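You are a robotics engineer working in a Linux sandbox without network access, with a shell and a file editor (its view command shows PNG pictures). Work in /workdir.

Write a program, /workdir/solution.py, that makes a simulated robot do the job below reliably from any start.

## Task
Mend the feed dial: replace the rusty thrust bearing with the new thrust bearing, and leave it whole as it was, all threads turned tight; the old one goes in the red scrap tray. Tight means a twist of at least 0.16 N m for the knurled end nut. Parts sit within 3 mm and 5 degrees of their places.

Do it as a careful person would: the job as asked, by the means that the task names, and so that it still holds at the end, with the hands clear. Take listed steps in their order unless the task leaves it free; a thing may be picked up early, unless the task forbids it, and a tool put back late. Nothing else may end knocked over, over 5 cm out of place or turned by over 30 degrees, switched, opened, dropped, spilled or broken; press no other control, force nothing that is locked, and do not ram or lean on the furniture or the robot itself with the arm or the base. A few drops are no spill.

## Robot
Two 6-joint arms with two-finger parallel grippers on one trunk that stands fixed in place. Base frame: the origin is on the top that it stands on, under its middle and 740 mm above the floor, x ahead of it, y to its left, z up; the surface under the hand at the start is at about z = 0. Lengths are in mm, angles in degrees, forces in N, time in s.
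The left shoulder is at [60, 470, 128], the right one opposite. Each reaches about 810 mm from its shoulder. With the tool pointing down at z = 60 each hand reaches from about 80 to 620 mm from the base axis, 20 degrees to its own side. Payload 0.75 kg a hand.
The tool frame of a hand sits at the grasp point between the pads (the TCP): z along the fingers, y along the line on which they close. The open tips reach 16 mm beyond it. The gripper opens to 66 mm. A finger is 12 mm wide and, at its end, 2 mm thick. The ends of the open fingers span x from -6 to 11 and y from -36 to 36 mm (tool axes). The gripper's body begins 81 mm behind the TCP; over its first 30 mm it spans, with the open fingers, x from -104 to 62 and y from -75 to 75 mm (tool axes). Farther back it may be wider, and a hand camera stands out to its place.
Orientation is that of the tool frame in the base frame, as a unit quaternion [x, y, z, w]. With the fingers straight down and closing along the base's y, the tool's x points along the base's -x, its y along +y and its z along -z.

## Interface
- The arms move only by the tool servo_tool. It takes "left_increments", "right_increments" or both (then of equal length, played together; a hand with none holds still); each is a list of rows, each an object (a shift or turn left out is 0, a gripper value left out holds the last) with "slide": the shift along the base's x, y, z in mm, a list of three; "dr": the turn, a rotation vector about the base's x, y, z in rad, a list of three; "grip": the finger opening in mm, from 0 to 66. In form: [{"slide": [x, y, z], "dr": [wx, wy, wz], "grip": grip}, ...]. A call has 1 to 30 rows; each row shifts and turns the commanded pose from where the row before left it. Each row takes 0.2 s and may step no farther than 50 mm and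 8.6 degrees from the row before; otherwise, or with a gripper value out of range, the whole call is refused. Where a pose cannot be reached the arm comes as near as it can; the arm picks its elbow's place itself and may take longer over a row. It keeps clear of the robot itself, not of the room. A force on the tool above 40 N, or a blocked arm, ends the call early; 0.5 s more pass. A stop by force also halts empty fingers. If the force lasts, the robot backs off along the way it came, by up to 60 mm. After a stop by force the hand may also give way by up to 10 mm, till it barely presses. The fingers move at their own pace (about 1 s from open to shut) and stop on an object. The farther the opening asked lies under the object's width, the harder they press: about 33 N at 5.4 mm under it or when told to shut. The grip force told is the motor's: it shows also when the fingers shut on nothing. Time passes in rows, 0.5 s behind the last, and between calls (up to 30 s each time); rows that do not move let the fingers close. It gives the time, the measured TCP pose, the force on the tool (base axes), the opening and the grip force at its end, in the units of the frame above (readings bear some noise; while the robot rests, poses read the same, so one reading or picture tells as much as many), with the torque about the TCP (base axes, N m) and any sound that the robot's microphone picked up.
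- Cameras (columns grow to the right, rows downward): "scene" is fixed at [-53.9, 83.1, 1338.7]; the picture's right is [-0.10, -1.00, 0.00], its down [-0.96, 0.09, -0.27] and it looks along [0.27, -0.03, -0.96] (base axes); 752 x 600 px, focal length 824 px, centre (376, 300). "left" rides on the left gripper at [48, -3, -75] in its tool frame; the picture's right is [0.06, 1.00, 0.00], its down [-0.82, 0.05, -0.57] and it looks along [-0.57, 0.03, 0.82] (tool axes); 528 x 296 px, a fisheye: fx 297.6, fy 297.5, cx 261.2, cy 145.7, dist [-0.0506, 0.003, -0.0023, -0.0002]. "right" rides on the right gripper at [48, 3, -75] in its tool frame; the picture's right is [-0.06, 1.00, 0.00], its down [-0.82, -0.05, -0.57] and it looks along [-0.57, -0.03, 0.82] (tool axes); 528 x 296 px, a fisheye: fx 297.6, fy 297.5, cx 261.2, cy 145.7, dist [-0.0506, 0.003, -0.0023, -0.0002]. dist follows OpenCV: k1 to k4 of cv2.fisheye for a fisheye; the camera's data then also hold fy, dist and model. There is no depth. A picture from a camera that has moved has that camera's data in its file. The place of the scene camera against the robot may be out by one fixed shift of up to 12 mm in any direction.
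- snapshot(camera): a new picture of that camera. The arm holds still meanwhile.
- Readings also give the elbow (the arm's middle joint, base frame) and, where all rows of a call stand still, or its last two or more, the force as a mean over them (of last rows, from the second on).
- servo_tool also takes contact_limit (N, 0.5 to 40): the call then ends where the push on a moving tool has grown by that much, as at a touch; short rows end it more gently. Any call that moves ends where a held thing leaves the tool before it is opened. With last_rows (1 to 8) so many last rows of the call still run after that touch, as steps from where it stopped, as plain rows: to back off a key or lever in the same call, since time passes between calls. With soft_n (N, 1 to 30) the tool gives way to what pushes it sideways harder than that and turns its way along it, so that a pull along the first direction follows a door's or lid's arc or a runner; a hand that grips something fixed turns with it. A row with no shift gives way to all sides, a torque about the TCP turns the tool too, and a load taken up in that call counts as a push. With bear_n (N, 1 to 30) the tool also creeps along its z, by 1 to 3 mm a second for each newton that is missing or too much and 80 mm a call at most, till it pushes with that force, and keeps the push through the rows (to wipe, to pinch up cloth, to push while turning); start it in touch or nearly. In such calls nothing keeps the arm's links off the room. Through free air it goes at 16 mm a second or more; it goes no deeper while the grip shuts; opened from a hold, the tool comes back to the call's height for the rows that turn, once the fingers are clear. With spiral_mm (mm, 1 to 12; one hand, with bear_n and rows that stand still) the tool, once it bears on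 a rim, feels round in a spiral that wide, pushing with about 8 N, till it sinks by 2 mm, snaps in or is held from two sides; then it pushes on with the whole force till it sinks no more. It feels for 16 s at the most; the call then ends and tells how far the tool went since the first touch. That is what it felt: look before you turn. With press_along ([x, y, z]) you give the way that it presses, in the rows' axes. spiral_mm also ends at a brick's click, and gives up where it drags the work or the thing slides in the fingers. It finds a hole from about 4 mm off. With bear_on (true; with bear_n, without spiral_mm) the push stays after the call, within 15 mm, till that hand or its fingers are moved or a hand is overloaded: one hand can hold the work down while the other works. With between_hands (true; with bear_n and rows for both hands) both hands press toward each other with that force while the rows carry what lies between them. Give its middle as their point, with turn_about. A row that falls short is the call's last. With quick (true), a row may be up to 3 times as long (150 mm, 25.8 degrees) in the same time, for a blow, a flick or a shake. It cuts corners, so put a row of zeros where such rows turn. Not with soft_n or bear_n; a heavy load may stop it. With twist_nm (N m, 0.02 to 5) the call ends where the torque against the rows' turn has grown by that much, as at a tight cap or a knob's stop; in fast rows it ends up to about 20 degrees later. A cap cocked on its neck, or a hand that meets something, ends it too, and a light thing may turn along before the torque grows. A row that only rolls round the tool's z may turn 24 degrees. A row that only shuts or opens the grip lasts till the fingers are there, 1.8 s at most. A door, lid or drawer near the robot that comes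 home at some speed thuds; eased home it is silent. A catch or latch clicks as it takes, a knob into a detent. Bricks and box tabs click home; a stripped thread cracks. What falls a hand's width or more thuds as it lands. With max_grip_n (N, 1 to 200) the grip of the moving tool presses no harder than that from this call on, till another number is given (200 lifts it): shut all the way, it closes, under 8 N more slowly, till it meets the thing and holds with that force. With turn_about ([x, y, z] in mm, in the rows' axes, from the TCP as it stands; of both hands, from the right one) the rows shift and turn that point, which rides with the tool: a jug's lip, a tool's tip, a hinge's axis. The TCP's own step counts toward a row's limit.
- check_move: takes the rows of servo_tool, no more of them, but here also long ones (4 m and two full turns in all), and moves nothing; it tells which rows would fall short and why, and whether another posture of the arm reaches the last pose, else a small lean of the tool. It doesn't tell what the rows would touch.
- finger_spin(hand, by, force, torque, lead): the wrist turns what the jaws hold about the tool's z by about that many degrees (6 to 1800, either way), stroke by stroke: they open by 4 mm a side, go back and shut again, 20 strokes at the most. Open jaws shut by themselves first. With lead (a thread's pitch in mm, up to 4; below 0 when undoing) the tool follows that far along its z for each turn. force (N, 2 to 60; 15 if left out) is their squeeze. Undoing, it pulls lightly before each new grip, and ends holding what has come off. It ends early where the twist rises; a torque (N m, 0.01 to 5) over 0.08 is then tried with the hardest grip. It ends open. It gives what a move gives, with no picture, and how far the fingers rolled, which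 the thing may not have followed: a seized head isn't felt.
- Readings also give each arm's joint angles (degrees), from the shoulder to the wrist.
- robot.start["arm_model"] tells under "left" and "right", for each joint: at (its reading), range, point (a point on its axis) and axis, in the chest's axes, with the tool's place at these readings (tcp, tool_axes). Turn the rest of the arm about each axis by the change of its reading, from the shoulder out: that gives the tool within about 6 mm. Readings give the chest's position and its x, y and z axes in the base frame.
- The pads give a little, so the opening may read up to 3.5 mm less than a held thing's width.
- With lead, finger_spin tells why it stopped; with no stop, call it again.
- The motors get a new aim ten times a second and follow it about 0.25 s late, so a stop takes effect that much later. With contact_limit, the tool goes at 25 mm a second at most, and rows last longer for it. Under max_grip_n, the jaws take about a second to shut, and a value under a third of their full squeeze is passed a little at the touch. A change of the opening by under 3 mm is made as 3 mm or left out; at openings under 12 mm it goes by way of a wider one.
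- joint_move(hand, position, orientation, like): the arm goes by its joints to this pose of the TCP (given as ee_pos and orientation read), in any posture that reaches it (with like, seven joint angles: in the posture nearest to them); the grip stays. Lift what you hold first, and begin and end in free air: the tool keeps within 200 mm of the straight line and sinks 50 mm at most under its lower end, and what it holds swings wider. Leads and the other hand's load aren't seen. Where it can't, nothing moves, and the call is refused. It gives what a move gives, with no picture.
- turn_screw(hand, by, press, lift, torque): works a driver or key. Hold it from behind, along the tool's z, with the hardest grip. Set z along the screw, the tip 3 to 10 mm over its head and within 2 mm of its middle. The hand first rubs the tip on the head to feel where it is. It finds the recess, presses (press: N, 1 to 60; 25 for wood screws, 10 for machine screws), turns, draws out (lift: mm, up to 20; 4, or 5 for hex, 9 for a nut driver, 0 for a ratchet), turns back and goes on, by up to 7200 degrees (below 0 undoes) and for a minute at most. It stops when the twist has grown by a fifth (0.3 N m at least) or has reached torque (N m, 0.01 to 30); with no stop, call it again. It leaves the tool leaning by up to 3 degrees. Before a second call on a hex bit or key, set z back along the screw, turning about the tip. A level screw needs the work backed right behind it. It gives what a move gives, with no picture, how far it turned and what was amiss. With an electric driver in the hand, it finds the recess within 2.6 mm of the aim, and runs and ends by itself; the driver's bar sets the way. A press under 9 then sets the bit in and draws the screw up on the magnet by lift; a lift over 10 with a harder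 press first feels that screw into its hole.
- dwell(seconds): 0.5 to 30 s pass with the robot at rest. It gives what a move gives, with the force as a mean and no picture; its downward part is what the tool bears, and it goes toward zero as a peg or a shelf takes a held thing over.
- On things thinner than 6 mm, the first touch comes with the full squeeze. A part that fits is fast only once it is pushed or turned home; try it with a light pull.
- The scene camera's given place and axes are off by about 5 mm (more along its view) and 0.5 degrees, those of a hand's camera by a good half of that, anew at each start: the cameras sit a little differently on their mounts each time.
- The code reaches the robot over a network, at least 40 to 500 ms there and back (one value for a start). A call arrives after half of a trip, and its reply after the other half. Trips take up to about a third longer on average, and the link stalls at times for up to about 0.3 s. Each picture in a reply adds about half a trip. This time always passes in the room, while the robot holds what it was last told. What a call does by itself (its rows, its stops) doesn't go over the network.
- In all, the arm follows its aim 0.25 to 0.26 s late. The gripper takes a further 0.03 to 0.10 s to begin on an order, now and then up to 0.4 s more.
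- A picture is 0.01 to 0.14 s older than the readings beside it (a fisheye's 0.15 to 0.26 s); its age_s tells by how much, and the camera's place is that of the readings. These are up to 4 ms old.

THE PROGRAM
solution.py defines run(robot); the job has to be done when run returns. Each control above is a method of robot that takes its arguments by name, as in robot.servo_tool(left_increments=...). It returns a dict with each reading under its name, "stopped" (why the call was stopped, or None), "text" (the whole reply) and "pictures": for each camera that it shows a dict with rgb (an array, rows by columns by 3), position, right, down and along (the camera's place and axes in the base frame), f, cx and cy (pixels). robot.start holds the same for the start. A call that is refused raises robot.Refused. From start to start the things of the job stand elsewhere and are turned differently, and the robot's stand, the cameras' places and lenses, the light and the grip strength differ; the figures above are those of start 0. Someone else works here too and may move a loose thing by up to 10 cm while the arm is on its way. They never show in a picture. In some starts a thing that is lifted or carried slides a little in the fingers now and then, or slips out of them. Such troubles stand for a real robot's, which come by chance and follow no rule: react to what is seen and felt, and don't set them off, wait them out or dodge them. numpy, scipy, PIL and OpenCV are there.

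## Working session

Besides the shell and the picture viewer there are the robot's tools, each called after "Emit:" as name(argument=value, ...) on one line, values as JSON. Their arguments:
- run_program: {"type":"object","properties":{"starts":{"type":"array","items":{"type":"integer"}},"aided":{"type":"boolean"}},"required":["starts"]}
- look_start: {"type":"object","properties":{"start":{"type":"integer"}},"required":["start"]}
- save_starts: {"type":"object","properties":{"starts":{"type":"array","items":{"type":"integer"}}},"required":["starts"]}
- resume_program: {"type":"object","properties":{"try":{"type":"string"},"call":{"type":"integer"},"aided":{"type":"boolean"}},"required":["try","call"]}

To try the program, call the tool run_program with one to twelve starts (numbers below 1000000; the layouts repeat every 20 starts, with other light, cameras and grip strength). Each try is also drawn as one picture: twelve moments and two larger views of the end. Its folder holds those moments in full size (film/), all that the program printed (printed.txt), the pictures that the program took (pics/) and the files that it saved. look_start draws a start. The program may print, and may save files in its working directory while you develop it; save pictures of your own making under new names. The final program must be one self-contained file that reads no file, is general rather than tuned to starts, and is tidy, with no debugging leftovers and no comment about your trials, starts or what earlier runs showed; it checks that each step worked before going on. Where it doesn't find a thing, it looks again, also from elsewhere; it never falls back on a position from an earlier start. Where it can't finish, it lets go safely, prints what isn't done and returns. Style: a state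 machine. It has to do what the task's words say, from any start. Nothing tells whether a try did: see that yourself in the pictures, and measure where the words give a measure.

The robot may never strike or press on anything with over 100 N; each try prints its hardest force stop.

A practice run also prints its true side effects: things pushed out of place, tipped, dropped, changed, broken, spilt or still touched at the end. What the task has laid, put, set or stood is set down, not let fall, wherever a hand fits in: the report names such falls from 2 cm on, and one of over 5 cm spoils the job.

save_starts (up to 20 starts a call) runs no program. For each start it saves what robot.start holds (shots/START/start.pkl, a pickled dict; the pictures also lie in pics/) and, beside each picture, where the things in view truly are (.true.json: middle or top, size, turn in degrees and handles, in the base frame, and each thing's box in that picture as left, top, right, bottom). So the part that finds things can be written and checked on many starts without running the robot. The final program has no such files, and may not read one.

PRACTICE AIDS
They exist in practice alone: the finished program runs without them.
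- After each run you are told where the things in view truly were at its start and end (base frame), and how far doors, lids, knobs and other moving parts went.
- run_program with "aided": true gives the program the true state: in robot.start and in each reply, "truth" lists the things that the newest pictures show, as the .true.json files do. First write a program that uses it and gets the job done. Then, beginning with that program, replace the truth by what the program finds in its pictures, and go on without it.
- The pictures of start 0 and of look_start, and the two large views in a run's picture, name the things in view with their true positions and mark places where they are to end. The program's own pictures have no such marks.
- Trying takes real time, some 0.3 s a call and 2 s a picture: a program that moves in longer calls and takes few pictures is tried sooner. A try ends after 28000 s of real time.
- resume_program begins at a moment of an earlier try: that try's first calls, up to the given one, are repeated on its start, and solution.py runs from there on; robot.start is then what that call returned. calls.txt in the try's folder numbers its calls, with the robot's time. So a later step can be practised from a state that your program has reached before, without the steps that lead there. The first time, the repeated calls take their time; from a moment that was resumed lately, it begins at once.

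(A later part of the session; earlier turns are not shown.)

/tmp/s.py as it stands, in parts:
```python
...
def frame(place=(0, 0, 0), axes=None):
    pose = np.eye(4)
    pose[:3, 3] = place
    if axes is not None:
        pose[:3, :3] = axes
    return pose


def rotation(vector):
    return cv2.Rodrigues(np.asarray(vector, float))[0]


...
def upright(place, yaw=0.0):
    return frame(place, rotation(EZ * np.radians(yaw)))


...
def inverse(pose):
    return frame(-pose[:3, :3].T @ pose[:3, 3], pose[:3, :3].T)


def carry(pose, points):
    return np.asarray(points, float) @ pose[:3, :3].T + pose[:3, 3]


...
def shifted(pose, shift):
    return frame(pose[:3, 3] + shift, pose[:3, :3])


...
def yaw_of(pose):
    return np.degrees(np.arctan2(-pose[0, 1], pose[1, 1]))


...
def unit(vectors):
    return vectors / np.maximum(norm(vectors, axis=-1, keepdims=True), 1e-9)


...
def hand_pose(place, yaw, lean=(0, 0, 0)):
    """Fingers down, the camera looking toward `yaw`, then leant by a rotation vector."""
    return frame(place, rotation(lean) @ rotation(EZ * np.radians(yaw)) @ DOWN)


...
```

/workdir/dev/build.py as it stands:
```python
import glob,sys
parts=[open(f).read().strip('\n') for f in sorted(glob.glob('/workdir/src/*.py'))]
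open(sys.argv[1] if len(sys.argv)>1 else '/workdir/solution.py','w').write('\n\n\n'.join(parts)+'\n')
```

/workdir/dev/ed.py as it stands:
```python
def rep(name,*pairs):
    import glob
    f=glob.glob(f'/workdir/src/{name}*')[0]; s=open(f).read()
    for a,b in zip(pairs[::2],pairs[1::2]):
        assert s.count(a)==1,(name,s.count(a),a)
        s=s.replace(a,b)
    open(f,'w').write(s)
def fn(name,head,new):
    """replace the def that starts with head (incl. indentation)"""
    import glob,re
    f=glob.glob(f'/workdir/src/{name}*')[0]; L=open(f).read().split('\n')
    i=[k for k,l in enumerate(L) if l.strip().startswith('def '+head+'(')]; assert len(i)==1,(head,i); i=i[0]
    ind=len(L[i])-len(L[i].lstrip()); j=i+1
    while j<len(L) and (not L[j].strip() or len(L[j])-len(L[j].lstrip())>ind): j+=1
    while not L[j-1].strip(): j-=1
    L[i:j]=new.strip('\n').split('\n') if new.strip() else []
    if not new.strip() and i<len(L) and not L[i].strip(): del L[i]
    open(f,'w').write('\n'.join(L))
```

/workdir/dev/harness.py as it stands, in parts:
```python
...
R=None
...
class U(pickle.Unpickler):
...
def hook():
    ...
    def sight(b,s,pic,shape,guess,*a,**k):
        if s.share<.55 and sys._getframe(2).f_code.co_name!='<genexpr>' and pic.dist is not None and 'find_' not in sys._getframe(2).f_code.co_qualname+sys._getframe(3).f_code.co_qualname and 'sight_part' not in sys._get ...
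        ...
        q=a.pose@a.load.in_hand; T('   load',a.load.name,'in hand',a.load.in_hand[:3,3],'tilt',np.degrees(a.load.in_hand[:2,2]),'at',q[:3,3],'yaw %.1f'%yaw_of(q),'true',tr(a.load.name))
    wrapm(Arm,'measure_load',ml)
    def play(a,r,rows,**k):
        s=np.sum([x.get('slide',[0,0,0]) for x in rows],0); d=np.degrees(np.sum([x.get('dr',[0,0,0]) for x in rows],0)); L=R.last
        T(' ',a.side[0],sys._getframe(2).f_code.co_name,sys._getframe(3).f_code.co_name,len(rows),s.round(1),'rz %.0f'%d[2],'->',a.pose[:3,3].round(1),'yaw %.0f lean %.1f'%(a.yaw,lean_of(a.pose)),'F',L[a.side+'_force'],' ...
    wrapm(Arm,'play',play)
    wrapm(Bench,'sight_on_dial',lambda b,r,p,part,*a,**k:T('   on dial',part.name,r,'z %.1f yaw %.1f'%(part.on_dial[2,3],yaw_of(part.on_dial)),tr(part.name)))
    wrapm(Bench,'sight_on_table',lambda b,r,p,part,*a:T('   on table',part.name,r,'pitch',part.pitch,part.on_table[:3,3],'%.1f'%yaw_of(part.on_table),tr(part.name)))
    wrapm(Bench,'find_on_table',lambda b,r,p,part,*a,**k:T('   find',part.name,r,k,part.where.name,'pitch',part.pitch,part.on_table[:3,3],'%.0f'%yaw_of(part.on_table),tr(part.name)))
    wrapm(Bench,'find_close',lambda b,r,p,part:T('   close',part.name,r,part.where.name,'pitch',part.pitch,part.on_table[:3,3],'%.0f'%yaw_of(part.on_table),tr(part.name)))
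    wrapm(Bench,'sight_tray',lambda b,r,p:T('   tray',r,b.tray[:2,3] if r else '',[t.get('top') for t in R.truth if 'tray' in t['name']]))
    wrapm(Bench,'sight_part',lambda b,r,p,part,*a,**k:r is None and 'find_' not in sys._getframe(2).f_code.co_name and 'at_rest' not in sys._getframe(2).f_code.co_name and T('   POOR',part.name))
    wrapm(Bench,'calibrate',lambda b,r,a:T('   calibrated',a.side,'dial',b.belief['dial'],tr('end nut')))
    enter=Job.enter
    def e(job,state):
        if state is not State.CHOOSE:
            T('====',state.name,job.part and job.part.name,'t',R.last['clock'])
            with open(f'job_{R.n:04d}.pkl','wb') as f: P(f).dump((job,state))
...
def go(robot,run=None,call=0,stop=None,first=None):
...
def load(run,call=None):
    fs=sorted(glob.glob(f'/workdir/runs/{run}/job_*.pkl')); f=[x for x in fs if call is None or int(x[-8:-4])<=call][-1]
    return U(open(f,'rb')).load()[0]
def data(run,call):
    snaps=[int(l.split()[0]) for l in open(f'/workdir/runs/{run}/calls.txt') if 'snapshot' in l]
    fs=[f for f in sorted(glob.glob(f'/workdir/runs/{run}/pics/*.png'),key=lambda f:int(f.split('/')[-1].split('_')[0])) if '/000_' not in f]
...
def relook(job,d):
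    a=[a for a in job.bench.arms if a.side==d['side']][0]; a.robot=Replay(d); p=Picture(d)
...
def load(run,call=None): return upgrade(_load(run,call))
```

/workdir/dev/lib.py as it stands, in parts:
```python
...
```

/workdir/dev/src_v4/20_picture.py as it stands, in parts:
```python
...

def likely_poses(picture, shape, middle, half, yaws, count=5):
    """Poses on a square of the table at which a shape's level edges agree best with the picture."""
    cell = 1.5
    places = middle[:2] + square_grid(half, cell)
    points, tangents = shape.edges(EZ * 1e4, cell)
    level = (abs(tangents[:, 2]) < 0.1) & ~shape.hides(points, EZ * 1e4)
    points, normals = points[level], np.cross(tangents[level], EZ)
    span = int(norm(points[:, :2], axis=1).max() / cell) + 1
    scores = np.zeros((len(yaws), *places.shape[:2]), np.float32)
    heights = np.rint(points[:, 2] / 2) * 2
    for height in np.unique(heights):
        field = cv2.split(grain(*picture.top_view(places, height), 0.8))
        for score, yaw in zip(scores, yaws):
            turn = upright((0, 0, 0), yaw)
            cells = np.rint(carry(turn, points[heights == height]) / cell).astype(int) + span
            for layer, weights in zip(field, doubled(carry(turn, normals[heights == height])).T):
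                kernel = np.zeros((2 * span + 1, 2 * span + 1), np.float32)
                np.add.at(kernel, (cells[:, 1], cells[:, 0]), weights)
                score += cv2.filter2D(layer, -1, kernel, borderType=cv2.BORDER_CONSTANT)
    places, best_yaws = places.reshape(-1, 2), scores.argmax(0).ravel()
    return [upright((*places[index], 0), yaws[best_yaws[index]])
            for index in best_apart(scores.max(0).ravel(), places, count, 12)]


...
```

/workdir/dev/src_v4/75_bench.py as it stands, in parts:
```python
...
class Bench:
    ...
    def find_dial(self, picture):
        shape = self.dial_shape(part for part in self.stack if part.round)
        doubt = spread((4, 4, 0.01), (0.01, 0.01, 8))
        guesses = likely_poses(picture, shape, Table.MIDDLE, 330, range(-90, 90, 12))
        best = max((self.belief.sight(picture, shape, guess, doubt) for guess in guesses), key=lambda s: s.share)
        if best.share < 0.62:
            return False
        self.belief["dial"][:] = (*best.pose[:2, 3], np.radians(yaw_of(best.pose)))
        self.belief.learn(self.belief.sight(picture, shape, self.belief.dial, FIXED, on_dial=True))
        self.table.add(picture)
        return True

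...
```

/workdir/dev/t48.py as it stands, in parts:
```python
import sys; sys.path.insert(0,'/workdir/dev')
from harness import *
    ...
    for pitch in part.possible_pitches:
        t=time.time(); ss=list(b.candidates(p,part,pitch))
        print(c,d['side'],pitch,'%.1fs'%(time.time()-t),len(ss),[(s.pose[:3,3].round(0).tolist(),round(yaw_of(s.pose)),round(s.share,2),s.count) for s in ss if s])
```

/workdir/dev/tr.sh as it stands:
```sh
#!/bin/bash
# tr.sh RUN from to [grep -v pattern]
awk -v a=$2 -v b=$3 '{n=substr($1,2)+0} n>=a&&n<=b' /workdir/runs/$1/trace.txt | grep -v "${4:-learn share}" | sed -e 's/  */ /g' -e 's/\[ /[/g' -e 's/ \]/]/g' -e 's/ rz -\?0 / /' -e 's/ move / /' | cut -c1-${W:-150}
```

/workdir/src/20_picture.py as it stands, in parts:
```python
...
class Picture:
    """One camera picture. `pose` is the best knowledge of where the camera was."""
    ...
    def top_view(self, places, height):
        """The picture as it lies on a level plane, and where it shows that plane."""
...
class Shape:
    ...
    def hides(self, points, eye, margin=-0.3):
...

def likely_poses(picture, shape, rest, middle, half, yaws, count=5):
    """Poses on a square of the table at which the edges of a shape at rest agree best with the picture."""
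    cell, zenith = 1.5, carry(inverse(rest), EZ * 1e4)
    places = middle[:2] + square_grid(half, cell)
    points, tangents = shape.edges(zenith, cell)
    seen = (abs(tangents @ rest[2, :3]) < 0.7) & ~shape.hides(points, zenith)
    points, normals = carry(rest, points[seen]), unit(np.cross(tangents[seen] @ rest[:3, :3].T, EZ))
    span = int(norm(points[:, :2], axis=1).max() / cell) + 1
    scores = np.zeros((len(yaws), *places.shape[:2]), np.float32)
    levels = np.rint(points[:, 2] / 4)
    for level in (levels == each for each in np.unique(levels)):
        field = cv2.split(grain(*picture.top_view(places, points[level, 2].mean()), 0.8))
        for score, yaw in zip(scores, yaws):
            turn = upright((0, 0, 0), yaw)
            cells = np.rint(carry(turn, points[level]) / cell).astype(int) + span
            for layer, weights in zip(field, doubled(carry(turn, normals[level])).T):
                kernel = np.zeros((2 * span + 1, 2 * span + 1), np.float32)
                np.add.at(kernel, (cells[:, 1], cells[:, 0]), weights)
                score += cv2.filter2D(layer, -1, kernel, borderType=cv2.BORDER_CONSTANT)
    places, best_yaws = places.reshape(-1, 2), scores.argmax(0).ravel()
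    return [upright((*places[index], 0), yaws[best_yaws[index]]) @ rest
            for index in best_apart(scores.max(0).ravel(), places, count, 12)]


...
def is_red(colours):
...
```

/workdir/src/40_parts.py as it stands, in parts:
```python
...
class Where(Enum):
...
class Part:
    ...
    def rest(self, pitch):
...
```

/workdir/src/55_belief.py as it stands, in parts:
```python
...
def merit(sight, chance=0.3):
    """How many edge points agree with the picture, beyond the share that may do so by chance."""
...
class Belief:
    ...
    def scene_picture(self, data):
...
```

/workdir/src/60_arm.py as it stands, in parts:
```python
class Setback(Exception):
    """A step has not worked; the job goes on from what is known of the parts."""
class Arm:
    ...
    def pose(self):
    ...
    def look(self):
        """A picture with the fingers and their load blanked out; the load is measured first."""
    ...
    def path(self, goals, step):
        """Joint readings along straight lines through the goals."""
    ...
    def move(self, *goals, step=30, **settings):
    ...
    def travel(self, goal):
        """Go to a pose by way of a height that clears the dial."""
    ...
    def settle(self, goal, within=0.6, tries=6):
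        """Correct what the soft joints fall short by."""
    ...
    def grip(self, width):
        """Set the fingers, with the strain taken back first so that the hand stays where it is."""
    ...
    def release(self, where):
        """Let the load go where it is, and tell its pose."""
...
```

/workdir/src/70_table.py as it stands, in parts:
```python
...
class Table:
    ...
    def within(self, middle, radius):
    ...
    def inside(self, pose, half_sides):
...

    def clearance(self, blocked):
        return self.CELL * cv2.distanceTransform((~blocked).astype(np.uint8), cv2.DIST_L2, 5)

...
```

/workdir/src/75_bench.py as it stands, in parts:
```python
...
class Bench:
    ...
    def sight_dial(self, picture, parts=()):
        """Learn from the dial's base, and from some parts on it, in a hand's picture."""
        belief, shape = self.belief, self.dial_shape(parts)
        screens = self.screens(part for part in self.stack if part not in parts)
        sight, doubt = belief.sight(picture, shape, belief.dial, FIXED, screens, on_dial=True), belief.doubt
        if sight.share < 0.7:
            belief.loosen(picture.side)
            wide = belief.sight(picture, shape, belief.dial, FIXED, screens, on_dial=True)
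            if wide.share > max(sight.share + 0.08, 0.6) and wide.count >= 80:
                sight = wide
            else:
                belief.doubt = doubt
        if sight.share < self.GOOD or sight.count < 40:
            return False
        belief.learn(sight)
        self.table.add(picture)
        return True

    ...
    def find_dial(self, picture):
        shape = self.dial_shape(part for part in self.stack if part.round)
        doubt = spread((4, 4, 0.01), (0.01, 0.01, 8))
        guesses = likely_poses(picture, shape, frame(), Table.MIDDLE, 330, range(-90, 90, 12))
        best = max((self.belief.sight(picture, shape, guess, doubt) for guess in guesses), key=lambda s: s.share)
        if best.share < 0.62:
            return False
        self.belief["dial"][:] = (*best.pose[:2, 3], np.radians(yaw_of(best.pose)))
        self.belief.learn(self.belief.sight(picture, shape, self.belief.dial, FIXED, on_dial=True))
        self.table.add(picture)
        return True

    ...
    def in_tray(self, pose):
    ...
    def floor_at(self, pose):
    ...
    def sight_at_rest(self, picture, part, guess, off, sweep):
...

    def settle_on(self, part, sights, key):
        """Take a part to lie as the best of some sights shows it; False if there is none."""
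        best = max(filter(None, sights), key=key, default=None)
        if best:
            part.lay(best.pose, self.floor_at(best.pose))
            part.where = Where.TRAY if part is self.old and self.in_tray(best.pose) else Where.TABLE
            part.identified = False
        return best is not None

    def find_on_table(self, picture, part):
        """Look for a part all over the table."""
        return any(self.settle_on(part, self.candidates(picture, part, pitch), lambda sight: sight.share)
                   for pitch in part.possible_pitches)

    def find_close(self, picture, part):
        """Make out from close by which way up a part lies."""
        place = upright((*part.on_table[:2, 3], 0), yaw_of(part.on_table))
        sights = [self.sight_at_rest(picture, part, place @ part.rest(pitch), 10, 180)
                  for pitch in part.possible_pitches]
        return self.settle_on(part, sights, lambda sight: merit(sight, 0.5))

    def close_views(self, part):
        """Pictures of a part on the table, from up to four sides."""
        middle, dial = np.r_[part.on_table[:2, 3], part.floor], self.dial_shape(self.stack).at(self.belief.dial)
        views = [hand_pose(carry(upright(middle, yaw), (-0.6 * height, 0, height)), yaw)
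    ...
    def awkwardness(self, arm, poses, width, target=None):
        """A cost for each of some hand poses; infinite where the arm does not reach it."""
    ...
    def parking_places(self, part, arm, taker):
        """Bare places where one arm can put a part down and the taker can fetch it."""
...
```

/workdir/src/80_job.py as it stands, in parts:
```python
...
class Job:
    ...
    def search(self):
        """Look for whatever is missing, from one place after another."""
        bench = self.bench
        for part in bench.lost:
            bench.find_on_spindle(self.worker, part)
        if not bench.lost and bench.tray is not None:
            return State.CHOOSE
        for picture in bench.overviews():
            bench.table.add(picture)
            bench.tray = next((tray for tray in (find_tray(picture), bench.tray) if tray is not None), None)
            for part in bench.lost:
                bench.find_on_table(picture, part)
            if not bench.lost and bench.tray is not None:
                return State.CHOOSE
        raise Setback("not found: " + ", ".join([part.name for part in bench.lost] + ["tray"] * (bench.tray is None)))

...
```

```bash
cd /workdir; cat > /tmp/e.py <<'E'
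import sys; sys.path.insert(0,'/workdir/dev')
from ed import *
fn('75','candidates','''
    def unclaimed(self, part, pose):
        """Whether a place is not that of another thing, nor one where the part was sought in vain."""
        taken = [self.belief.dial] + [other.on_table for other in self.at(Where.TABLE, Where.TRAY)] + part.false_finds
        return min(norm(pose[:2, 3] - other[:2, 3]) for other in taken) > 20

    def candidates(self, picture, part, pitch):
        """Sights of a part at a pitch, anywhere on the table, with bare ground round it."""
        table = self.table
        bare, shown = table.bare(picture)
        bare |= table.inside(self.belief.dial, PLATE_SIDES / 2)
        yaws = (yaw_of(part.on_table),) if part.round and abs(pitch) != 90 else range(0, 360, 10)
        for guess in likely_poses(picture, part.shape, part.rest(pitch), Table.MIDDLE, 380, yaws, 12):
            around = shown & table.within(guess[:3, 3], part.span + 30) & ~table.within(guess[:3, 3], part.span + 8)
            clear = self.in_tray(guess) or (bare & around).sum() >= 0.4 * max(around.sum(), 10)
            if clear and self.unclaimed(part, guess):
                yield self.sight_at_rest(picture, part, guess, 4, 180 * bool(pitch))
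''')
fn('75','settle_on','''
    def presume(self, part, pose):
        """Take a part to lie at a pose, till a close look bears that out."""
        part.lay(pose, self.floor_at(pose))
        part.where = Where.TRAY if part is self.old and self.in_tray(pose) else Where.TABLE
        part.identified = False
''')
fn('75','find_on_table','''
    def find_on_table(self, picture, part):
        """Look for a part all over the table; if it may have toppled, any stray thing of its size will do."""
        for pitch in part.possible_pitches:
            if pitch:
                strays = [pose for pose in self.table.specks(picture, 3 * part.span + 15) if self.unclaimed(part, pose)]
                if strays:
                    return self.presume(part, min(strays, key=lambda pose: norm(gap(pose, part.on_table)[:2])))
            sights = list(filter(None, self.candidates(picture, part, pitch)))
            if sights:
                return self.presume(part, max(sights, key=lambda sight: sight.share).pose)
''')
fn('75','find_close','''
    def find_close(self, picture, part):
        """Make out from close by which way up a part lies."""
        place = upright((*part.on_table[:2, 3], 0), yaw_of(part.on_table))
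        sights = [self.sight_at_rest(picture, part, place @ part.rest(pitch), 10, 180)
                  for pitch in part.possible_pitches]
        if any(sights):
            self.presume(part, max(filter(None, sights), key=lambda sight: merit(sight, 0.5)).pose)
        return any(sights)
''')
rep('70','''    def clearance(self''','''    def specks(self, picture, largest):
        """Poses of the small things that a picture shows with bare table all round."""
        _, _, sizes, middles = cv2.connectedComponentsWithStats((~self.bare(picture)[0]).astype(np.uint8))
        small = (sizes[:, 4] * self.CELL ** 2 > 200) & (sizes[:, 2:4].max(1) * self.CELL < largest)
        places, eye = self.places[0, 0] + self.CELL * middles[small], picture.pose[:3, 3]
        return [upright((*(place + (eye[:2] - place) * 10 / eye[2]), 0)) for place in places]

    def clearance(self''')
rep('80','''        raise Setback("not found: "''','''        for part in bench.lost:
            part.false_finds = []
        raise Setback("not found: "''')
E
python /tmp/e.py; python dev/t48.py 027_start106 166 nut 192 195 198; cat > /tmp/t.py <<'E'
import sys; sys.path.insert(0,'/workdir/dev')
from harness import *
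run='027_start106'
for c in (192,195,198,201,204,209):
    job=load(run,166); b=job.bench; d=data(run,c)
    if d['side']=='scene': p=b.belief.scene_picture(d)
    else: a=relook(job,d); a.width=66; a.load=None; p=a.look()
    print(c,[x[:2,3].round().tolist() for x in b.table.specks(p,60)],len(b.table.specks(p,200)))
t=Table()
for s in range(0,20):
    st=pickle.load(open(f'/workdir/shots/{s}/start.pkl','rb')); p=Picture(st['pictures']['scene'])
    print(s,[x[:2,3].round().tolist() for x in t.specks(p,100)],len(t.specks(p,200)))
E
python /tmp/t.py
```

```text
192 scene 0 0.8s 5 [([278.0, -168.0, -0.0], 120, 0.58, 61)]
192 scene 90 66.0s 9 []
192 scene 180 1.0s 6 [([281.0, -169.0, 18.0], 120, 0.52, 79)]
195 right 0 0.6s 5 []
195 right 90 20.9s 8 []
195 right 180 0.8s 6 []
198 right 0 0.3s 0 []
198 right 90 12.3s 2 []
198 right 180 0.5s 1 []
192 [[280.0, -169.0], [379.0, 42.0]] 4
195 [[281.0, -168.0], [375.0, 39.0]] 3
198 [] 0
201 [[276.0, -167.0]] 2
204 [[281.0, -169.0]] 1
209 [[405.0, 50.0]] 2
0 [[270.0, -76.0]] 2
1 [[190.0, -8.0]] 1
2 [[157.0, -72.0]] 2
3 [] 0
4 [[111.0, 43.0]] 3
5 [[233.0, -113.0]] 4
6 [[393.0, 48.0]] 2
7 [[175.0, -134.0]] 2
8 [[175.0, 120.0]] 1
9 [[303.0, -88.0]] 3
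10 [[462.0, -420.0], [196.0, 58.0]] 2
11 [[230.0, -43.0]] 2
12 [[324.0, -19.0], [748.0, 435.0]] 3
13 [[225.0, -211.0]] 1
14 [[242.0, -111.0]] 2
15 [[273.0, 113.0], [669.0, 431.0]] 3
16 [[267.0, -7.0]] 1
17 [[468.0, -38.0]] 4
18 [] 0
19 [[282.0, 22.0], [585.0, 424.0]] 4
```

```bash
cd /workdir; cat > /tmp/e.py <<'E'
import sys; sys.path.insert(0,'/workdir/dev')
from ed import *
fn('75','candidates','''
    def candidates(self, picture, part):
        """Sights of a part standing anywhere on the table, with bare ground round it."""
        table = self.table
        bare, shown = table.bare(picture)
        bare |= table.inside(self.belief.dial, PLATE_SIDES / 2)
        yaws = (yaw_of(part.on_table),) if part.round else range(0, 360, 10)
        for guess in likely_poses(picture, part.shape, Table.MIDDLE, 380, yaws, 12):
            around = shown & table.within(guess[:3, 3], part.span + 30) & ~table.within(guess[:3, 3], part.span + 8)
            clear = self.in_tray(guess) or (bare & around).sum() >= 0.4 * max(around.sum(), 10)
            if clear and self.unclaimed(part, guess):
                yield self.sight_at_rest(picture, part, guess, 3, 0)
''')
fn('75','find_on_table','''
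    def find_on_table(self, picture, part):
        """Look for a part all over the table; if it may have toppled, any stray thing of its size will do."""
        sights = list(filter(None, self.candidates(picture, part)))
        strays = [pose for pose in self.table.specks(picture, 3 * part.span + 15) if self.unclaimed(part, pose)]
        if sights:
            self.presume(part, max(sights, key=lambda sight: sight.share).pose)
        elif strays and any(part.possible_pitches):
            self.presume(part, min(strays, key=lambda pose: norm(gap(pose, part.on_table)[:2])))
''')
rep('75',"likely_poses(picture, shape, frame(), Table.MIDDLE","likely_poses(picture, shape, Table.MIDDLE")
rep('70','''        """Poses of the small things that a picture shows with bare table all round."""
        _, _, sizes, middles = cv2.connectedComponentsWithStats((~self.bare(picture)[0]).astype(np.uint8))
''','''        """Poses of the small things that a picture shows with bare table or tray all round."""
        ground = self.bare(picture)[0] | is_red(picture.top_view(self.places, 0.0)[0])
        _, _, sizes, middles = cv2.connectedComponentsWithStats((~ground).astype(np.uint8))
''')
rep('20','''def likely_poses(picture, shape, rest, middle, half, yaws, count=5):
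    """Poses on a square of the table at which the edges of a shape at rest agree best with the picture."""
    cell, zenith = 1.5, carry(inverse(rest), EZ * 1e4)
''','''def likely_poses(picture, shape, middle, half, yaws, count=5):
    """Upright poses on a square of the table at which the level edges of a shape agree best with the picture."""
    cell, zenith = 1.5, EZ * 1e4
''','''    seen = (abs(tangents @ rest[2, :3]) < 0.7) & ~shape.hides(points, zenith)
    points, normals = carry(rest, points[seen]), unit(np.cross(tangents[seen] @ rest[:3, :3].T, EZ))
''','''    seen = (abs(tangents[:, 2]) < 0.7) & ~shape.hides(points, zenith)
    points, normals = points[seen], np.cross(tangents[seen], EZ)
''',"yaws[best_yaws[index]]) @ rest\n","yaws[best_yaws[index]])\n")
E
python /tmp/e.py; cat > solution.py <<'E'
import sys; sys.path.insert(0,'/workdir/dev')
import harness
from harness import *
def run(robot):
    Job.amiss=lambda j:False
    Job.due=lambda j:j.bench.nut
    harness.go(robot,'027_start106',166,stop=lambda j,s:s.name in ('TIGHTEN',) or j.bench.nut in j.bench.stack or harness.R.n>300)
E
python dev/build.py /tmp/b.py; python dev/names.py /tmp/b.py
```

```text
undefined set()
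unused {'identify', 'put_on', 'give_up', 'survey', 'score', 'choose', 'unscrew', 'inspect', 'pull_off', 'scrap', 'tighten', 'pick_up', 'search'}
unknown attrs {'T'}
long [] 1846 lines
```

Emit:
resume_program(try="027_start106", call=166, aided=true)

```text
start 106: the program ran to its end; ended at 489 s after 119 calls; force stops 0; side effects: none; picture: runs/028_start106/film.png
truly, at the start (base frame, mm): new thrust bearing middle [375.0, 41.0, 6.0], turned 158.0 degrees; graduated drum middle [370.0, -80.0, 93.0], turned -90.0 degrees; black lock ring middle [370.0, -80.0, 110.0], turned -90.0 degrees; ball crank middle [370.0, -86.0, 143.0], turned -90.0 degrees; knurled end nut middle [370.0, -80.0, 144.0], turned -90.0 degrees; red scrap tray top [214.0, 96.0, 4.0], turned -159.0 degrees; red scrap tray middle [214.0, 96.0, 13.0], turned 21.0 degrees; blue twist drill middle [300.0, 341.0, 30.0], turned -90.0 degrees; feed dial leaflet middle [626.0, -190.0, 133.0], turned -100.0 degrees; bronze reducing sleeve middle [438.0, 341.0, 30.0], turned -90.0 degrees; red bar stop middle [309.0, 397.0, 30.0], turned -90.0 degrees
truly, at the end (base frame, mm): new thrust bearing middle [375.0, 41.0, 6.0], turned 158.0 degrees; graduated drum middle [370.0, -80.0, 93.0], turned -90.0 degrees; black lock ring middle [370.0, -80.0, 110.0], turned -90.0 degrees; ball crank middle [370.0, -86.0, 143.0], turned -90.0 degrees; knurled end nut middle [370.0, -80.0, 151.0], turned -149.0 degrees; red scrap tray top [214.0, 96.0, 4.0], turned -159.0 degrees; feed dial leaflet middle [626.0, -190.0, 133.0], turned -100.0 degrees; red scrap tray middle [214.0, 96.0, 13.0], turned 21.0 degrees; red bar stop middle [309.0, 397.0, 30.0], turned -90.0 degrees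; green countersink middle [309.0, 453.0, 30.0], turned -90.0 degrees; blue twist drill middle [300.0, 341.0, 30.0], turned -90.0 degrees; yellow center drill middle [311.0, 509.0, 30.0], turned -90.0 degrees; tooling board middle [355.0, 425.0, 15.0], turned -90.0 degrees; bronze reducing sleeve middle [438.0, 397.0, 30.0], turned -90.0 degrees; bronze reducing sleeve middle [438.0, 453.0, 30.0], turned -90.0 degrees; bronze reducing sleeve middle [438.0, 341.0, 30.0], turned -90.0 degrees
PUT_ON: the end nut does not go down the spindle
calls 285 clock 488.9 cpu 47
```

```bash
cd /workdir; W=170 dev/tr.sh 028_start106 166 285 "learn share\|travel\|creep [0-9] .*w 43\|grip" | awk '{n=substr($1,2)+0} !(n>247&&n<278)'
```

```text
#166 ==== IDENTIFY end nut t 276.1
#170 close end nut True TABLE pitch 90 [281.68 -178.82 13.7] 120 ([275.0, -169.0, 14.0], -151.0, 90)
#173 close end nut True TABLE pitch 90 [281.13 -179.3 13.7] 118 ([275.0, -169.0, 14.0], -151.0, 90)
#173 ==== PICK_UP end nut t 297.5
#177 on table end nut True pitch 90 [283.36 -178.46 13.7] 119.2 ([275.0, -169.0, 14.0], -151.0, 90)
#180 on table end nut True pitch 90 [283.38 -178.7 13.7] 119.5 ([275.0, -169.0, 14.0], -151.0, 90)
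#183 on table end nut True pitch 90 [283.02 -178.87 13.7] 117.5 ([275.0, -169.0, 14.0], -151.0, 90)
#184 r settle 2 [-0. 2.5 1.4] rz -2 -> [275. -165.3 22.6] yaw 118 lean 34.4 F [-3.9, -10.3, 0.8] tw -0.17 w 43.7 
#185 r settle 2 [1.3 2.8 9.] -> [275.5 -165.1 23.5] yaw 118 lean 34.2 F [0.5, 0.1, -7.0] tw -0.06 w 43.7 
#187 r pick_up 3 [-0.3 -0. 30.1] -> [276.5 -164.7 51.] yaw 117 lean 34.1 F [0.1, 0.0, -7.7] tw -0.13 w 26.9 
#187 ==== PARK end nut t 326.6
#190 load end nut in hand [6.99 -0.34 16.83] tilt [-47.54 1.] at [310.38 -200.87 60.43] yaw 40.3 true ([308.0, -199.0, 72.0], 137.0, 9)
#191 r set_down 4 [1.9 5.2 -30.6] -> [307.2 -204.2 45.7] yaw 39 lean 45.9 F [1.6, 1.5, 4.3] tw 0.01 w 26.9 
#192 r creep 2 [-0.2 0.6 -8.] -> [307.7 -204.8 37.6] yaw 39 lean 45.8 F [2.0, 0.9, 4.4] tw -0.06 w 26.9 
#193 r creep 2 [-0.3 0.6 -8.] -> [307.6 -205.1 29.7] yaw 39 lean 45.9 F [2.2, 1.7, 5.1] tw -0.01 w 26.9 
#194 r creep 2 [-0.2 0.4 -8.1] -> [307.4 -204.2 22.2] yaw 39 lean 46.1 F [0.5, 1.3, 5.7] tw 0.02 w 26.9 
#195 r creep 1 [-0.1 0.1 -3.] -> [307.3 -204.8 19.] yaw 39 lean 46.2 F [1.2, 2.8, 5.9] tw 0.03 w 26.9 
#197 r set_down 5 [3.1 0.2 55.7] rz -1 -> [307.1 -206.4 64.7] yaw 39 lean 46.6 F [-0.7, 0.0, -5.1] tw 0.12 w 37.8 
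#197 ==== IDENTIFY end nut t 343.9
#201 close end nut True TABLE pitch 0 [311.01 -202.06 0.] 40 ([309.0, -200.0, 9.0], 138.0, 0)
#204 close end nut True TABLE pitch 0 [310.72 -203.1 0.] 40 ([309.0, -200.0, 9.0], 138.0, 0)
#204 ==== PICK_UP end nut t 365.1
#208 on table end nut True pitch 0 [311.25 -201.89 0.] 39.7 ([309.0, -200.0, 9.0], 138.0, 0)
#212 on table end nut True pitch 0 [311.62 -202.05 0.] 39.7 ([309.0, -200.0, 9.0], 138.0, 0)
#215 on table end nut True pitch 0 [311.37 -201.74 0.] 39.7 ([309.0, -200.0, 9.0], 138.0, 0)
#217 r settle 2 [-0.7 -1.8 -8.6] -> [310.1 -202.1 23.1] yaw -35 lean 0.2 F [-6.1, -5.5, 1.5] tw -0.03 w 43.8 
#218 r settle 2 [2.1 -0.6 -0.1] -> [311.6 -203.7 22.8] yaw -35 lean 0.2 F [-7.2, -7.3, 0.4] tw -0.04 w 43.8 
#219 r settle 2 [0.3 1.2 0.2] -> [311.8 -203.5 22.4] yaw -36 lean 0.3 F [-3.8, -4.6, 2.1] tw 0.04 w 43.8 
#220 r settle 2 [0.9 1.7 0.5] -> [313.8 -201.6 22.6] yaw -35 lean 0.4 F [-2.5, -4.7, 0.9] tw 0.03 w 43.8 
#221 r settle 2 [-2.1 -1.3 0.4] -> [311.6 -201.9 22.7] yaw -35 lean 0.2 F [-4.8, -6.1, 0.5] tw -0.05 w 43.8 
#223 r pick_up 4 [1. 1.1 38.6] -> [311. -202.7 52.1] yaw -35 lean 0.2 F [-0.1, -0.4, -8.9] tw -0.04 w 26.6 
#223 ==== PUT_ON end nut t 399.0
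#226 load end nut in hand [-1.13 0.04 22.69] tilt [-0.05 -0.32] at [341.29 -45.05 179.97] yaw 120.3 true ([335.0, -44.0, 188.0], -143.0, 0)
#226 loosen right sight_dial
#229 load end nut in hand [-1.15 0.07 22.69] tilt [-0.05 -0.31] at [409.88 -116.55 182.08] yaw 120.0 true ([405.0, -115.0, 191.0], -143.0, 1)
#229 loosen right sight_dial
#232 r settle 2 [-0.3 -0.5 -5.7] -> [375.2 -83. 179.4] yaw 45 lean 0.6 F [13.2, 17.3, 5.3] tw -0.06 w 26.6 
#233 r settle 2 [-1.4 0.9 1.] -> [374.6 -82.8 179.7] yaw 45 lean 0.2 F [14.1, 18.5, 4.7] tw 0.06 w 26.6 
#234 load end nut in hand [-1.18 0.12 22.7] tilt [-0.05 -0.31] at [375.12 -81.83 156.75] yaw 119.8 true ([370.0, -81.0, 166.0], -143.0, 0)
#234 loosen right sight_dial
#235 r settle 2 [0.1 2.8 -20.1] -> [374.1 -83.5 182.4] yaw 45 lean 0.4 F [2.3, 1.6, 5.6] tw -0.03 w 26.6 
#236 r settle 2 [-0. 0.8 -5.4] -> [374.2 -83.2 176.8] yaw 45 lean 0.5 F [2.4, 0.7, 5.0] tw -0.04 w 26.6 
#237 r settle 2 [0.3 1. 1.7] -> [374.3 -83.4 175.5] yaw 45 lean 0.4 F [-2.8, -5.5, -0.2] tw -0.05 w 26.6 
#238 r settle 2 [-0.2 0.7 0.1] -> [374.3 -83.4 175.5] yaw 45 lean 0.4 F [-2.8, -4.3, -0.2] tw -0.05 w 26.6 
#239 r settle 2 [-0.2 0.7 0.1] rz 1 -> [374.3 -83.4 173.5] yaw 45 lean 0.6 F [-11.9, -15.8, -6.3] tw 0.03 w 26.6 
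#240 r settle 2 [-0.2 0.8 13.] -> [374.4 -83.3 175.1] yaw 45 lean 0.5 F [-4.0, -7.4, -8.2] tw 0.06 w 26.6 
#241 r creep 2 [-1.4 -0.5 -6.5] -> [374.7 -83.9 172.3] yaw 45 lean 0.4 F [11.7, 11.4, 5.5] tw -0.00 w 26.6 
#242 r creep 2 [-0.7 1.4 -4.] -> [374.6 -83.9 172.2] yaw 45 lean 0.4 F [8.7, 8.4, 7.8] tw -0.07 w 26.4 
#243 r creep 1 [-0. -0. -3.] -> [374.6 -84. 172.2] yaw 45 lean 0.4 F [8.6, 7.6, 10.3] tw -0.02 w 26.4 
#244 r creep 1 [-0. -0. -3.] -> [374.6 -84. 172.1] yaw 45 lean 0.9 F [8.1, 6.2, 11.3] tw -0.00 w 26.4 
#245 r creep 1 [-0. -0. -3.] -> [374.5 -84. 172.] yaw 45 lean 1.1 F [6.4, 4.9, 13.4] tw 0.01 w 26.4 
#246 r feel_for_hole put_on 1 [1.1 -2.9 13.9] -> [374.2 -84.1 173.2] yaw 45 lean 0.6 F [-6.4, -10.5, -6.9] tw -0.01 w 26.4 
#247 note None ['the right tool went since the first touch: [0.5, 0.5, -1.1]']
#247 r feel_for_hole put_on 3 [0 0 0] -> [375.2 -83.1 171.] yaw 45 lean 1.1 F [-8.6, -11.7, -0.7] tw -0.04 w 26.2 {'bear_n': 5, 'spiral_mm': 3}
#247 loosen right distrust
#247 !!!! Setback('the end nut does not go down the spindle')
#247 ==== RECOVER end nut t 443.0
#278 r creep 2 [-0.2 0.2 -4.] -> [375.2 -82.2 168.7] yaw 45 lean 0.2 F [13.7, 15.1, 3.6] tw -0.03 w 26.2 
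#279 r creep 2 [-1.7 1.1 -4.] -> [375.5 -82.6 165.9] yaw 45 lean 0.4 F [16.3, 18.9, 4.7] tw 0.04 w 26.2 
#280 r creep 1 [-0.9 0. -12.4] -> [375.5 -82.6 166.1] yaw 45 lean 0.6 F [8.6, 8.1, 6.2] tw 0.01 w 26.2 
#281 r creep 1 [0.7 0.8 -3.] -> [375.5 -82.6 165.9] yaw 45 lean 0.6 F [9.1, 11.0, 12.7] tw 0.04 w 26.2 
#282 r creep 1 [0. 0. -3.] -> [375.3 -82.7 165.9] yaw 45 lean 1.5 F [5.9, 6.3, 13.5] tw 0.02 w 26.2 
#284 r creep 5 [0.2 0.3 21.1] -> [374.2 -83.8 185.4] yaw 46 lean 0.7 F [-11.5, -14.5, -6.2] tw 0.03 w 37.3 
#285 on dial end nut True z 143.8 yaw 120.2 ([370.0, -80.0, 151.0], -149.0, 0)
#285 ==== PICK_UP end nut t 488.9
```

```bash
cd /workdir; W=170 dev/tr.sh 028_start106 223 277 "travel\|creep\|grip\|settle"; W=170 dev/tr.sh 022_start106 531 555 "travel\|creep\|grip\|settle"
```

```text
#223 r pick_up 4 [1. 1.1 38.6] -> [311. -202.7 52.1] yaw -35 lean 0.2 F [-0.1, -0.4, -8.9] tw -0.04 w 26.6 
#223 ==== PUT_ON end nut t 399.0
#226 load end nut in hand [-1.13 0.04 22.69] tilt [-0.05 -0.32] at [341.29 -45.05 179.97] yaw 120.3 true ([335.0, -44.0, 188.0], -143.0, 0)
#226 loosen right sight_dial
#226 learn share 0.59 n 127 innov [0.98 -1.09 0.5 -0.12 -0.1 0.]
#229 load end nut in hand [-1.15 0.07 22.69] tilt [-0.05 -0.31] at [409.88 -116.55 182.08] yaw 120.0 true ([405.0, -115.0, 191.0], -143.0, 1)
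#229 loosen right sight_dial
#229 learn share 0.64 n 122 innov [-0.02 0.84 0.59 0.09 -0.06 0.]
#234 load end nut in hand [-1.18 0.12 22.7] tilt [-0.05 -0.31] at [375.12 -81.83 156.75] yaw 119.8 true ([370.0, -81.0, 166.0], -143.0, 0)
#234 loosen right sight_dial
#234 learn share 0.69 n 80 innov [-0.61 0.89 -7.68 -0.41 0.2 -0.33]
#246 r feel_for_hole put_on 1 [1.1 -2.9 13.9] -> [374.2 -84.1 173.2] yaw 45 lean 0.6 F [-6.4, -10.5, -6.9] tw -0.01 w 26.4 
#247 note None ['the right tool went since the first touch: [0.5, 0.5, -1.1]']
#247 r feel_for_hole put_on 3 [0 0 0] -> [375.2 -83.1 171.] yaw 45 lean 1.1 F [-8.6, -11.7, -0.7] tw -0.04 w 26.2 {'bear_n': 5, 'spiral_mm': 3}
#247 loosen right distrust
#247 !!!! Setback('the end nut does not go down the spindle')
#247 ==== RECOVER end nut t 443.0
#253 ==== PUT_ON end nut t 449.1
#256 load end nut in hand [-0.48 -0.09 22.69] tilt [-0.02 -0.33] at [334. -157.27 187.77] yaw 136.1 true ([329.0, -155.0, 193.0], -133.0, 1)
#256 learn share 0.75 n 226 innov [-1.64 -1.75 2.97 -0.27 -0.05 0.28]
#259 load end nut in hand [-0.49 -0.06 22.71] tilt [-0.01 -0.33] at [299.92 -75.24 184.96] yaw 70.4 true ([293.0, -73.0, 192.0], 161.0, 1)
#259 learn share 0.83 n 183 innov [1.34 2.88 -0.6 0.32 -0.18 0.13]
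#262 load end nut in hand [-0.51 0.14 22.69] tilt [-0.05 -0.3] at [418.16 -131.67 186.13] yaw -153.9 true ([414.0, -129.0, 192.0], -63.0, 1)
#262 loosen right sight_dial
#262 POOR whole 0.54 n 238 [-2.08 0.16 1.93 0.01 0.06 0.45]
#262 learn share 0.57 n 238 innov [-0.69 0.06 3.02 0.18 -0.07 0.13]
#262 calibrated right dial [374.8 -81.55 -0.] ([414.0, -129.0, 192.0], -63.0, 1)
#265 load end nut in hand [-0.52 0.01 22.69] tilt [-0.02 -0.34] at [340.19 -45.38 181.31] yaw 119.7 true ([332.0, -43.0, 189.0], -149.0, 1)
#265 loosen right sight_dial
#265 learn share 0.58 n 127 innov [1.68 -1.06 -0.35 -0.06 -0.07 0.04]
#268 load end nut in hand [-0.49 0. 22.7] tilt [-0.03 -0.33] at [409.35 -114.28 184.32] yaw 120.4 true ([403.0, -113.0, 192.0], -149.0, 1)
#268 loosen right sight_dial
#268 learn share 0.62 n 124 innov [1.1 0.48 1.35 0.06 -0.19 -0.05]
#274 load end nut in hand [-0.5 -0.05 22.69] tilt [-0. -0.34] at [375.35 -80.71 157.57] yaw 120.1 true ([369.0, -79.0, 166.0], -149.0, 1)
#274 loosen right sight_dial
#274 learn share 0.69 n 77 innov [0.21 -1.31 -0.74 -0.21 -0.04 -0.05]
#531 r pick_up 3 [2.4 3.3 39.3] -> [239.8 -218.3 51.6] yaw 55 lean 0.3 F [-0.5, -0.1, -8.3] tw -0.05 w 26.4 
#531 ==== PUT_ON end nut t 718.9
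#534 load end nut in hand [-0.31 0.12 22.1] tilt [0.04 -0.03] at [342.82 -40.95 181.85] yaw -150.1 true ([336.0, -42.0, 192.0], -175.0, 180)
#534 loosen right sight_dial
#534 learn share 0.58 n 126 innov [0.02 0.51 0.79 0.06 -0.05 -0.05]
#537 load end nut in hand [-0.3 0.1 22.12] tilt [0.02 -0.04] at [412.03 -114.97 182.81] yaw -150.2 true ([406.0, -115.0, 194.0], -175.0, 180)
#537 loosen right sight_dial
#537 learn share 0.60 n 123 innov [0.18 -0.03 -0.09 -0.02 -0.07 -0.02]
#544 load end nut in hand [-0.31 0.11 22.11] tilt [0.02 -0.02] at [377.38 -77.94 159.49] yaw -149.8 true ([371.0, -78.0, 170.0], -174.0, 179)
#544 loosen right sight_dial
#544 learn share 0.64 n 78 innov [0.31 -0.57 -0.16 -0.08 -0.05 -0.06]
#555 learn share 0.68 n 236 innov [-0.16 -0.21 -4.51 -0.03 -0.02 -0.01]
#555 on dial end nut True z 139.4 yaw -149.9 ([370.0, -80.0, 151.0], -176.0, 180)
#555 ==== TIGHTEN end nut t 745.5
```

```bash
cd /workdir; cat > /tmp/e.py <<'E'
import sys; sys.path.insert(0,'/workdir/dev')
from ed import *
rep('75',"wide.count >= 80","wide.count >= 110")
E
python /tmp/e.py; cat > dev/topple.py <<'E'
import sys; sys.path.insert(0,'/workdir/dev')
import harness
from harness import *
def go(robot,run,call,name,axis,angle,z,limit,place=None,yaw=None):
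    Job.amiss=lambda j:False
    Job.due=lambda j:getattr(j.bench,name)
    def first(j):
        a,b=j.arm,j.bench; part=a.load
        xy=place or b.parking_places(part,a,a)[0]
        poses=[hand_pose((*xy,z),y)@frame(axes=rotation(np.radians(angle)*np.eye(3)[axis])) for y in ([yaw] if yaw is not None else range(0,360,20))]
        c=b.awkwardness(a,poses,66); print(c); p=poses[int(np.argmin(c))]
        a.travel(p); a.settle(p,2); a.release(Where.LOST); a.grip(66); a.move(shifted(a.pose,80*EZ))
        j.inspected=True
    harness.go(robot,run,call,first=first,stop=lambda j,s:getattr(j.bench,name) in j.bench.stack or harness.R.n>call+limit)
E
cat > solution.py <<'E'
import sys; sys.path.insert(0,'/workdir/dev')
import topple
def run(robot):
    topple.go(robot,'022_start107',155,'crank',0,68,60,170)
E
```

```text
(no output)
```

Emit:
resume_program(try="022_start107", call=155, aided=true)

```text
start 107: the program ran to its end; ended at 1256 s after 178 calls; force stops 0; side effects: dial leaflet is still touched; picture: runs/029_start107/film.png
truly, at the start (base frame, mm): new thrust bearing middle [175.0, -136.0, 6.0], turned 64.0 degrees; graduated drum middle [320.0, -80.0, 93.0], turned -90.0 degrees; black lock ring middle [320.0, -80.0, 110.0], turned -90.0 degrees; ball crank middle [320.0, -86.0, 143.0], turned -90.0 degrees; knurled end nut middle [320.0, -80.0, 144.0], turned -90.0 degrees; rusty thrust bearing middle [320.0, -80.0, 76.0], turned -90.0 degrees; red scrap tray top [297.0, 157.0, 4.0], turned 99.0 degrees; green countersink middle [259.0, 453.0, 30.0], turned -90.0 degrees; yellow center drill middle [260.0, 509.0, 30.0], turned -90.0 degrees; bronze reducing sleeve middle [388.0, 453.0, 30.0], turned -90.0 degrees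; red bar stop middle [259.0, 397.0, 30.0], turned -90.0 degrees; bronze reducing sleeve middle [388.0, 509.0, 30.0], turned -90.0 degrees; bronze reducing sleeve middle [388.0, 397.0, 30.0], turned -90.0 degrees; tooling board middle [305.0, 425.0, 15.0], turned -90.0 degrees; blue twist drill middle [250.0, 341.0, 30.0], turned -90.0 degrees; bronze reducing sleeve middle [388.0, 341.0, 30.0], turned -90.0 degrees
truly, at the end (base frame, mm): new thrust bearing middle [175.0, -136.0, 6.0], turned 64.0 degrees; graduated drum middle [320.0, -80.0, 93.0], turned -90.0 degrees; black lock ring middle [320.0, -80.0, 110.0], turned -90.0 degrees; ball crank middle [289.0, -254.0, 14.0], turned 92.0 degrees; knurled end nut middle [252.0, -194.0, 9.0], turned -165.0 degrees; rusty thrust bearing middle [320.0, -80.0, 76.0], turned -90.0 degrees; red scrap tray top [297.0, 157.0, 4.0], turned 99.0 degrees; feed dial leaflet middle [640.0, -1.0, 133.0], turned -86.0 degrees; green countersink middle [259.0, 453.0, 30.0], turned -90.0 degrees; red bar stop middle [259.0, 397.0, 30.0], turned -90.0 degrees; yellow center drill middle [260.0, 509.0, 30.0], turned -90.0 degrees; blue twist drill middle [250.0, 341.0, 30.0], turned -90.0 degrees; tooling board middle [305.0, 425.0, 15.0], turned -90.0 degrees; bronze reducing sleeve middle [388.0, 453.0, 30.0], turned -90.0 degrees; bronze reducing sleeve middle [388.0, 397.0, 30.0], turned -90.0 degrees; bronze reducing sleeve middle [388.0, 509.0, 30.0], turned -90.0 degrees
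[36.98 74.86 40.07 54.59 32.81 30.93 22.65   inf   inf   inf   inf 22.33 22.11 21.89   inf   inf   inf   inf]
PICK_UP: the crank is not seen where it was
IDENTIFY: the crank is not seen from close by
IDENTIFY: the crank is not seen from close by
IDENTIFY: the crank is not seen from close by
IDENTIFY: the crank is not seen from close by
IDENTIFY: the crank is not seen from close by
IDENTIFY: the crank is not seen from close by
calls 333 clock 1255.4 cpu 785
```

```bash
cd /workdir; W=170 dev/tr.sh 029_start107 155 333 "learn share\|creep\|grip\|settle\|travel" | head -60
```

```text
#156 note None ['right hand out of reach, approached as far as the arm can: row 26 (row 26: joint 5 at its end (1 is at the shoulder); short by 5.0 mm and 5.0 degrees)']
#157 note None ['right hand out of reach, approached as far as the arm can: row 1 (row 1: joint 5 at its end (1 is at the shoulder); short by 5.0 mm and 4.0 degrees)']
#162 note None ['right hand out of reach, approached as far as the arm can: row 3 (row 3: joint 5 at its end (1 is at the shoulder); short by 27.0 mm and 1.0 degrees)']
#162 r first 3 [-2. -1.8 88.8] rz 1 -> [374.8 -256.8 111.] yaw -100 lean 68.1 F [7.6, 2.5, -6.4] tw -0.03 w 65.9 
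#162 ==== SEARCH crank t 238.1
#163 note None ['right hand out of reach, approached as far as the arm can: row 1 (row 1: joint 5 at its end (1 is at the shoulder); short by 20.0 mm and 0.0 degrees)']
#164 note None ['right hand out of reach, approached as far as the arm can: row 1 (row 1: joint 5 at its end (1 is at the shoulder); short by 4.0 mm and 3.0 degrees)']
#166 find crank None {} TABLE pitch 0 [572.33 -198.39 0.] 11 ([289.0, -254.0, 14.0], 92.0, 90)
#166 ==== IDENTIFY crank t 246.0
#169 close crank True TABLE pitch -90 [559.32 -222.42 14.8] 89 ([289.0, -254.0, 14.0], 92.0, 90)
#172 close crank True TABLE pitch -90 [532.7 -212.79 14.8] 1 ([289.0, -254.0, 14.0], 92.0, 90)
#172 ==== PICK_UP crank t 283.8
#176 POOR crank
#176 on table crank False pitch -90 [532.7 -212.79 14.8] 1.4 ([289.0, -254.0, 14.0], 92.0, 90)
#176 !!!! Setback('the crank is not seen where it was')
#176 ==== RECOVER crank t 317.8
#188 ==== SEARCH crank t 333.8
#191 find crank None {} TABLE pitch 0 [570.91 -197.19 0.] 9 ([289.0, -254.0, 14.0], 92.0, 90)
#191 ==== IDENTIFY crank t 340.2
#195 close crank True TABLE pitch -90 [583.26 -213.1 14.8] 91 ([289.0, -254.0, 14.0], 92.0, 90)
#198 close crank False TABLE pitch -90 [583.26 -213.1 14.8] 91 ([289.0, -254.0, 14.0], 92.0, 90)
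#201 close crank False TABLE pitch -90 [583.26 -213.1 14.8] 91 ([289.0, -254.0, 14.0], 92.0, 90)
#204 close crank False TABLE pitch -90 [583.26 -213.1 14.8] 91 ([289.0, -254.0, 14.0], 92.0, 90)
#204 !!!! Setback('the crank is not seen from close by')
#204 ==== RECOVER crank t 437.7
#210 ==== SEARCH crank t 469.9
#213 find crank None {} TABLE pitch 0 [572.24 -195.71 0.] 9 ([289.0, -254.0, 14.0], 92.0, 90)
#213 ==== IDENTIFY crank t 474.3
#216 close crank False TABLE pitch 0 [572.24 -195.71 0.] 9 ([289.0, -254.0, 14.0], 92.0, 90)
#219 close crank False TABLE pitch 0 [572.24 -195.71 0.] 9 ([289.0, -254.0, 14.0], 92.0, 90)
#222 close crank False TABLE pitch 0 [572.24 -195.71 0.] 9 ([289.0, -254.0, 14.0], 92.0, 90)
#225 close crank True TABLE pitch -90 [545.94 -173.49 14.8] -22 ([289.0, -254.0, 14.0], 92.0, 90)
#225 !!!! Setback('the crank is not seen from close by')
#225 ==== RECOVER crank t 570.2
#231 ==== SEARCH crank t 601.1
#234 find crank None {} TABLE pitch 0 [363.92 -96.7 12.] 169 ([289.0, -254.0, 14.0], 92.0, 90)
#234 ==== IDENTIFY crank t 605.3
#237 close crank False TABLE pitch 0 [363.92 -96.7 12.] 169 ([289.0, -254.0, 14.0], 92.0, 90)
#240 close crank False TABLE pitch 0 [363.92 -96.7 12.] 169 ([289.0, -254.0, 14.0], 92.0, 90)
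#243 close crank False TABLE pitch 0 [363.92 -96.7 12.] 169 ([289.0, -254.0, 14.0], 92.0, 90)
#246 close crank False TABLE pitch 0 [363.92 -96.7 12.] 169 ([289.0, -254.0, 14.0], 92.0, 90)
#246 !!!! Setback('the crank is not seen from close by')
#246 ==== RECOVER crank t 713.0
#251 ==== SEARCH crank t 740.0
#254 find crank None {} TABLE pitch 0 [570.47 -192.27 0.] 135 ([289.0, -254.0, 14.0], 92.0, 90)
#254 ==== IDENTIFY crank t 743.9
#257 close crank True TABLE pitch -90 [588.97 -208.63 14.8] 88 ([289.0, -254.0, 14.0], 92.0, 90)
#260 close crank False TABLE pitch -90 [588.97 -208.63 14.8] 88 ([289.0, -254.0, 14.0], 92.0, 90)
#263 close crank False TABLE pitch -90 [588.97 -208.63 14.8] 88 ([289.0, -254.0, 14.0], 92.0, 90)
#266 close crank False TABLE pitch -90 [588.97 -208.63 14.8] 88 ([289.0, -254.0, 14.0], 92.0, 90)
#266 !!!! Setback('the crank is not seen from close by')
#266 ==== RECOVER crank t 841.8
#272 ==== SEARCH crank t 874.1
#275 find crank None {} TABLE pitch 0 [319.89 -263.25 0.] 171 ([289.0, -254.0, 14.0], 92.0, 90)
#275 ==== IDENTIFY crank t 878.2
#278 close crank False TABLE pitch 0 [319.89 -263.25 0.] 171 ([289.0, -254.0, 14.0], 92.0, 90)
#281 close crank True TABLE pitch -90 [303.61 -262.49 14.8] -179 ([289.0, -254.0, 14.0], 92.0, 90)
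#284 close crank True TABLE pitch 90 [319.77 -265.97 14.8] 180 ([289.0, -254.0, 14.0], 92.0, 90)
#287 close crank False TABLE pitch 90 [319.77 -265.97 14.8] 180 ([289.0, -254.0, 14.0], 92.0, 90)
#287 !!!! Setback('the crank is not seen from close by')
```

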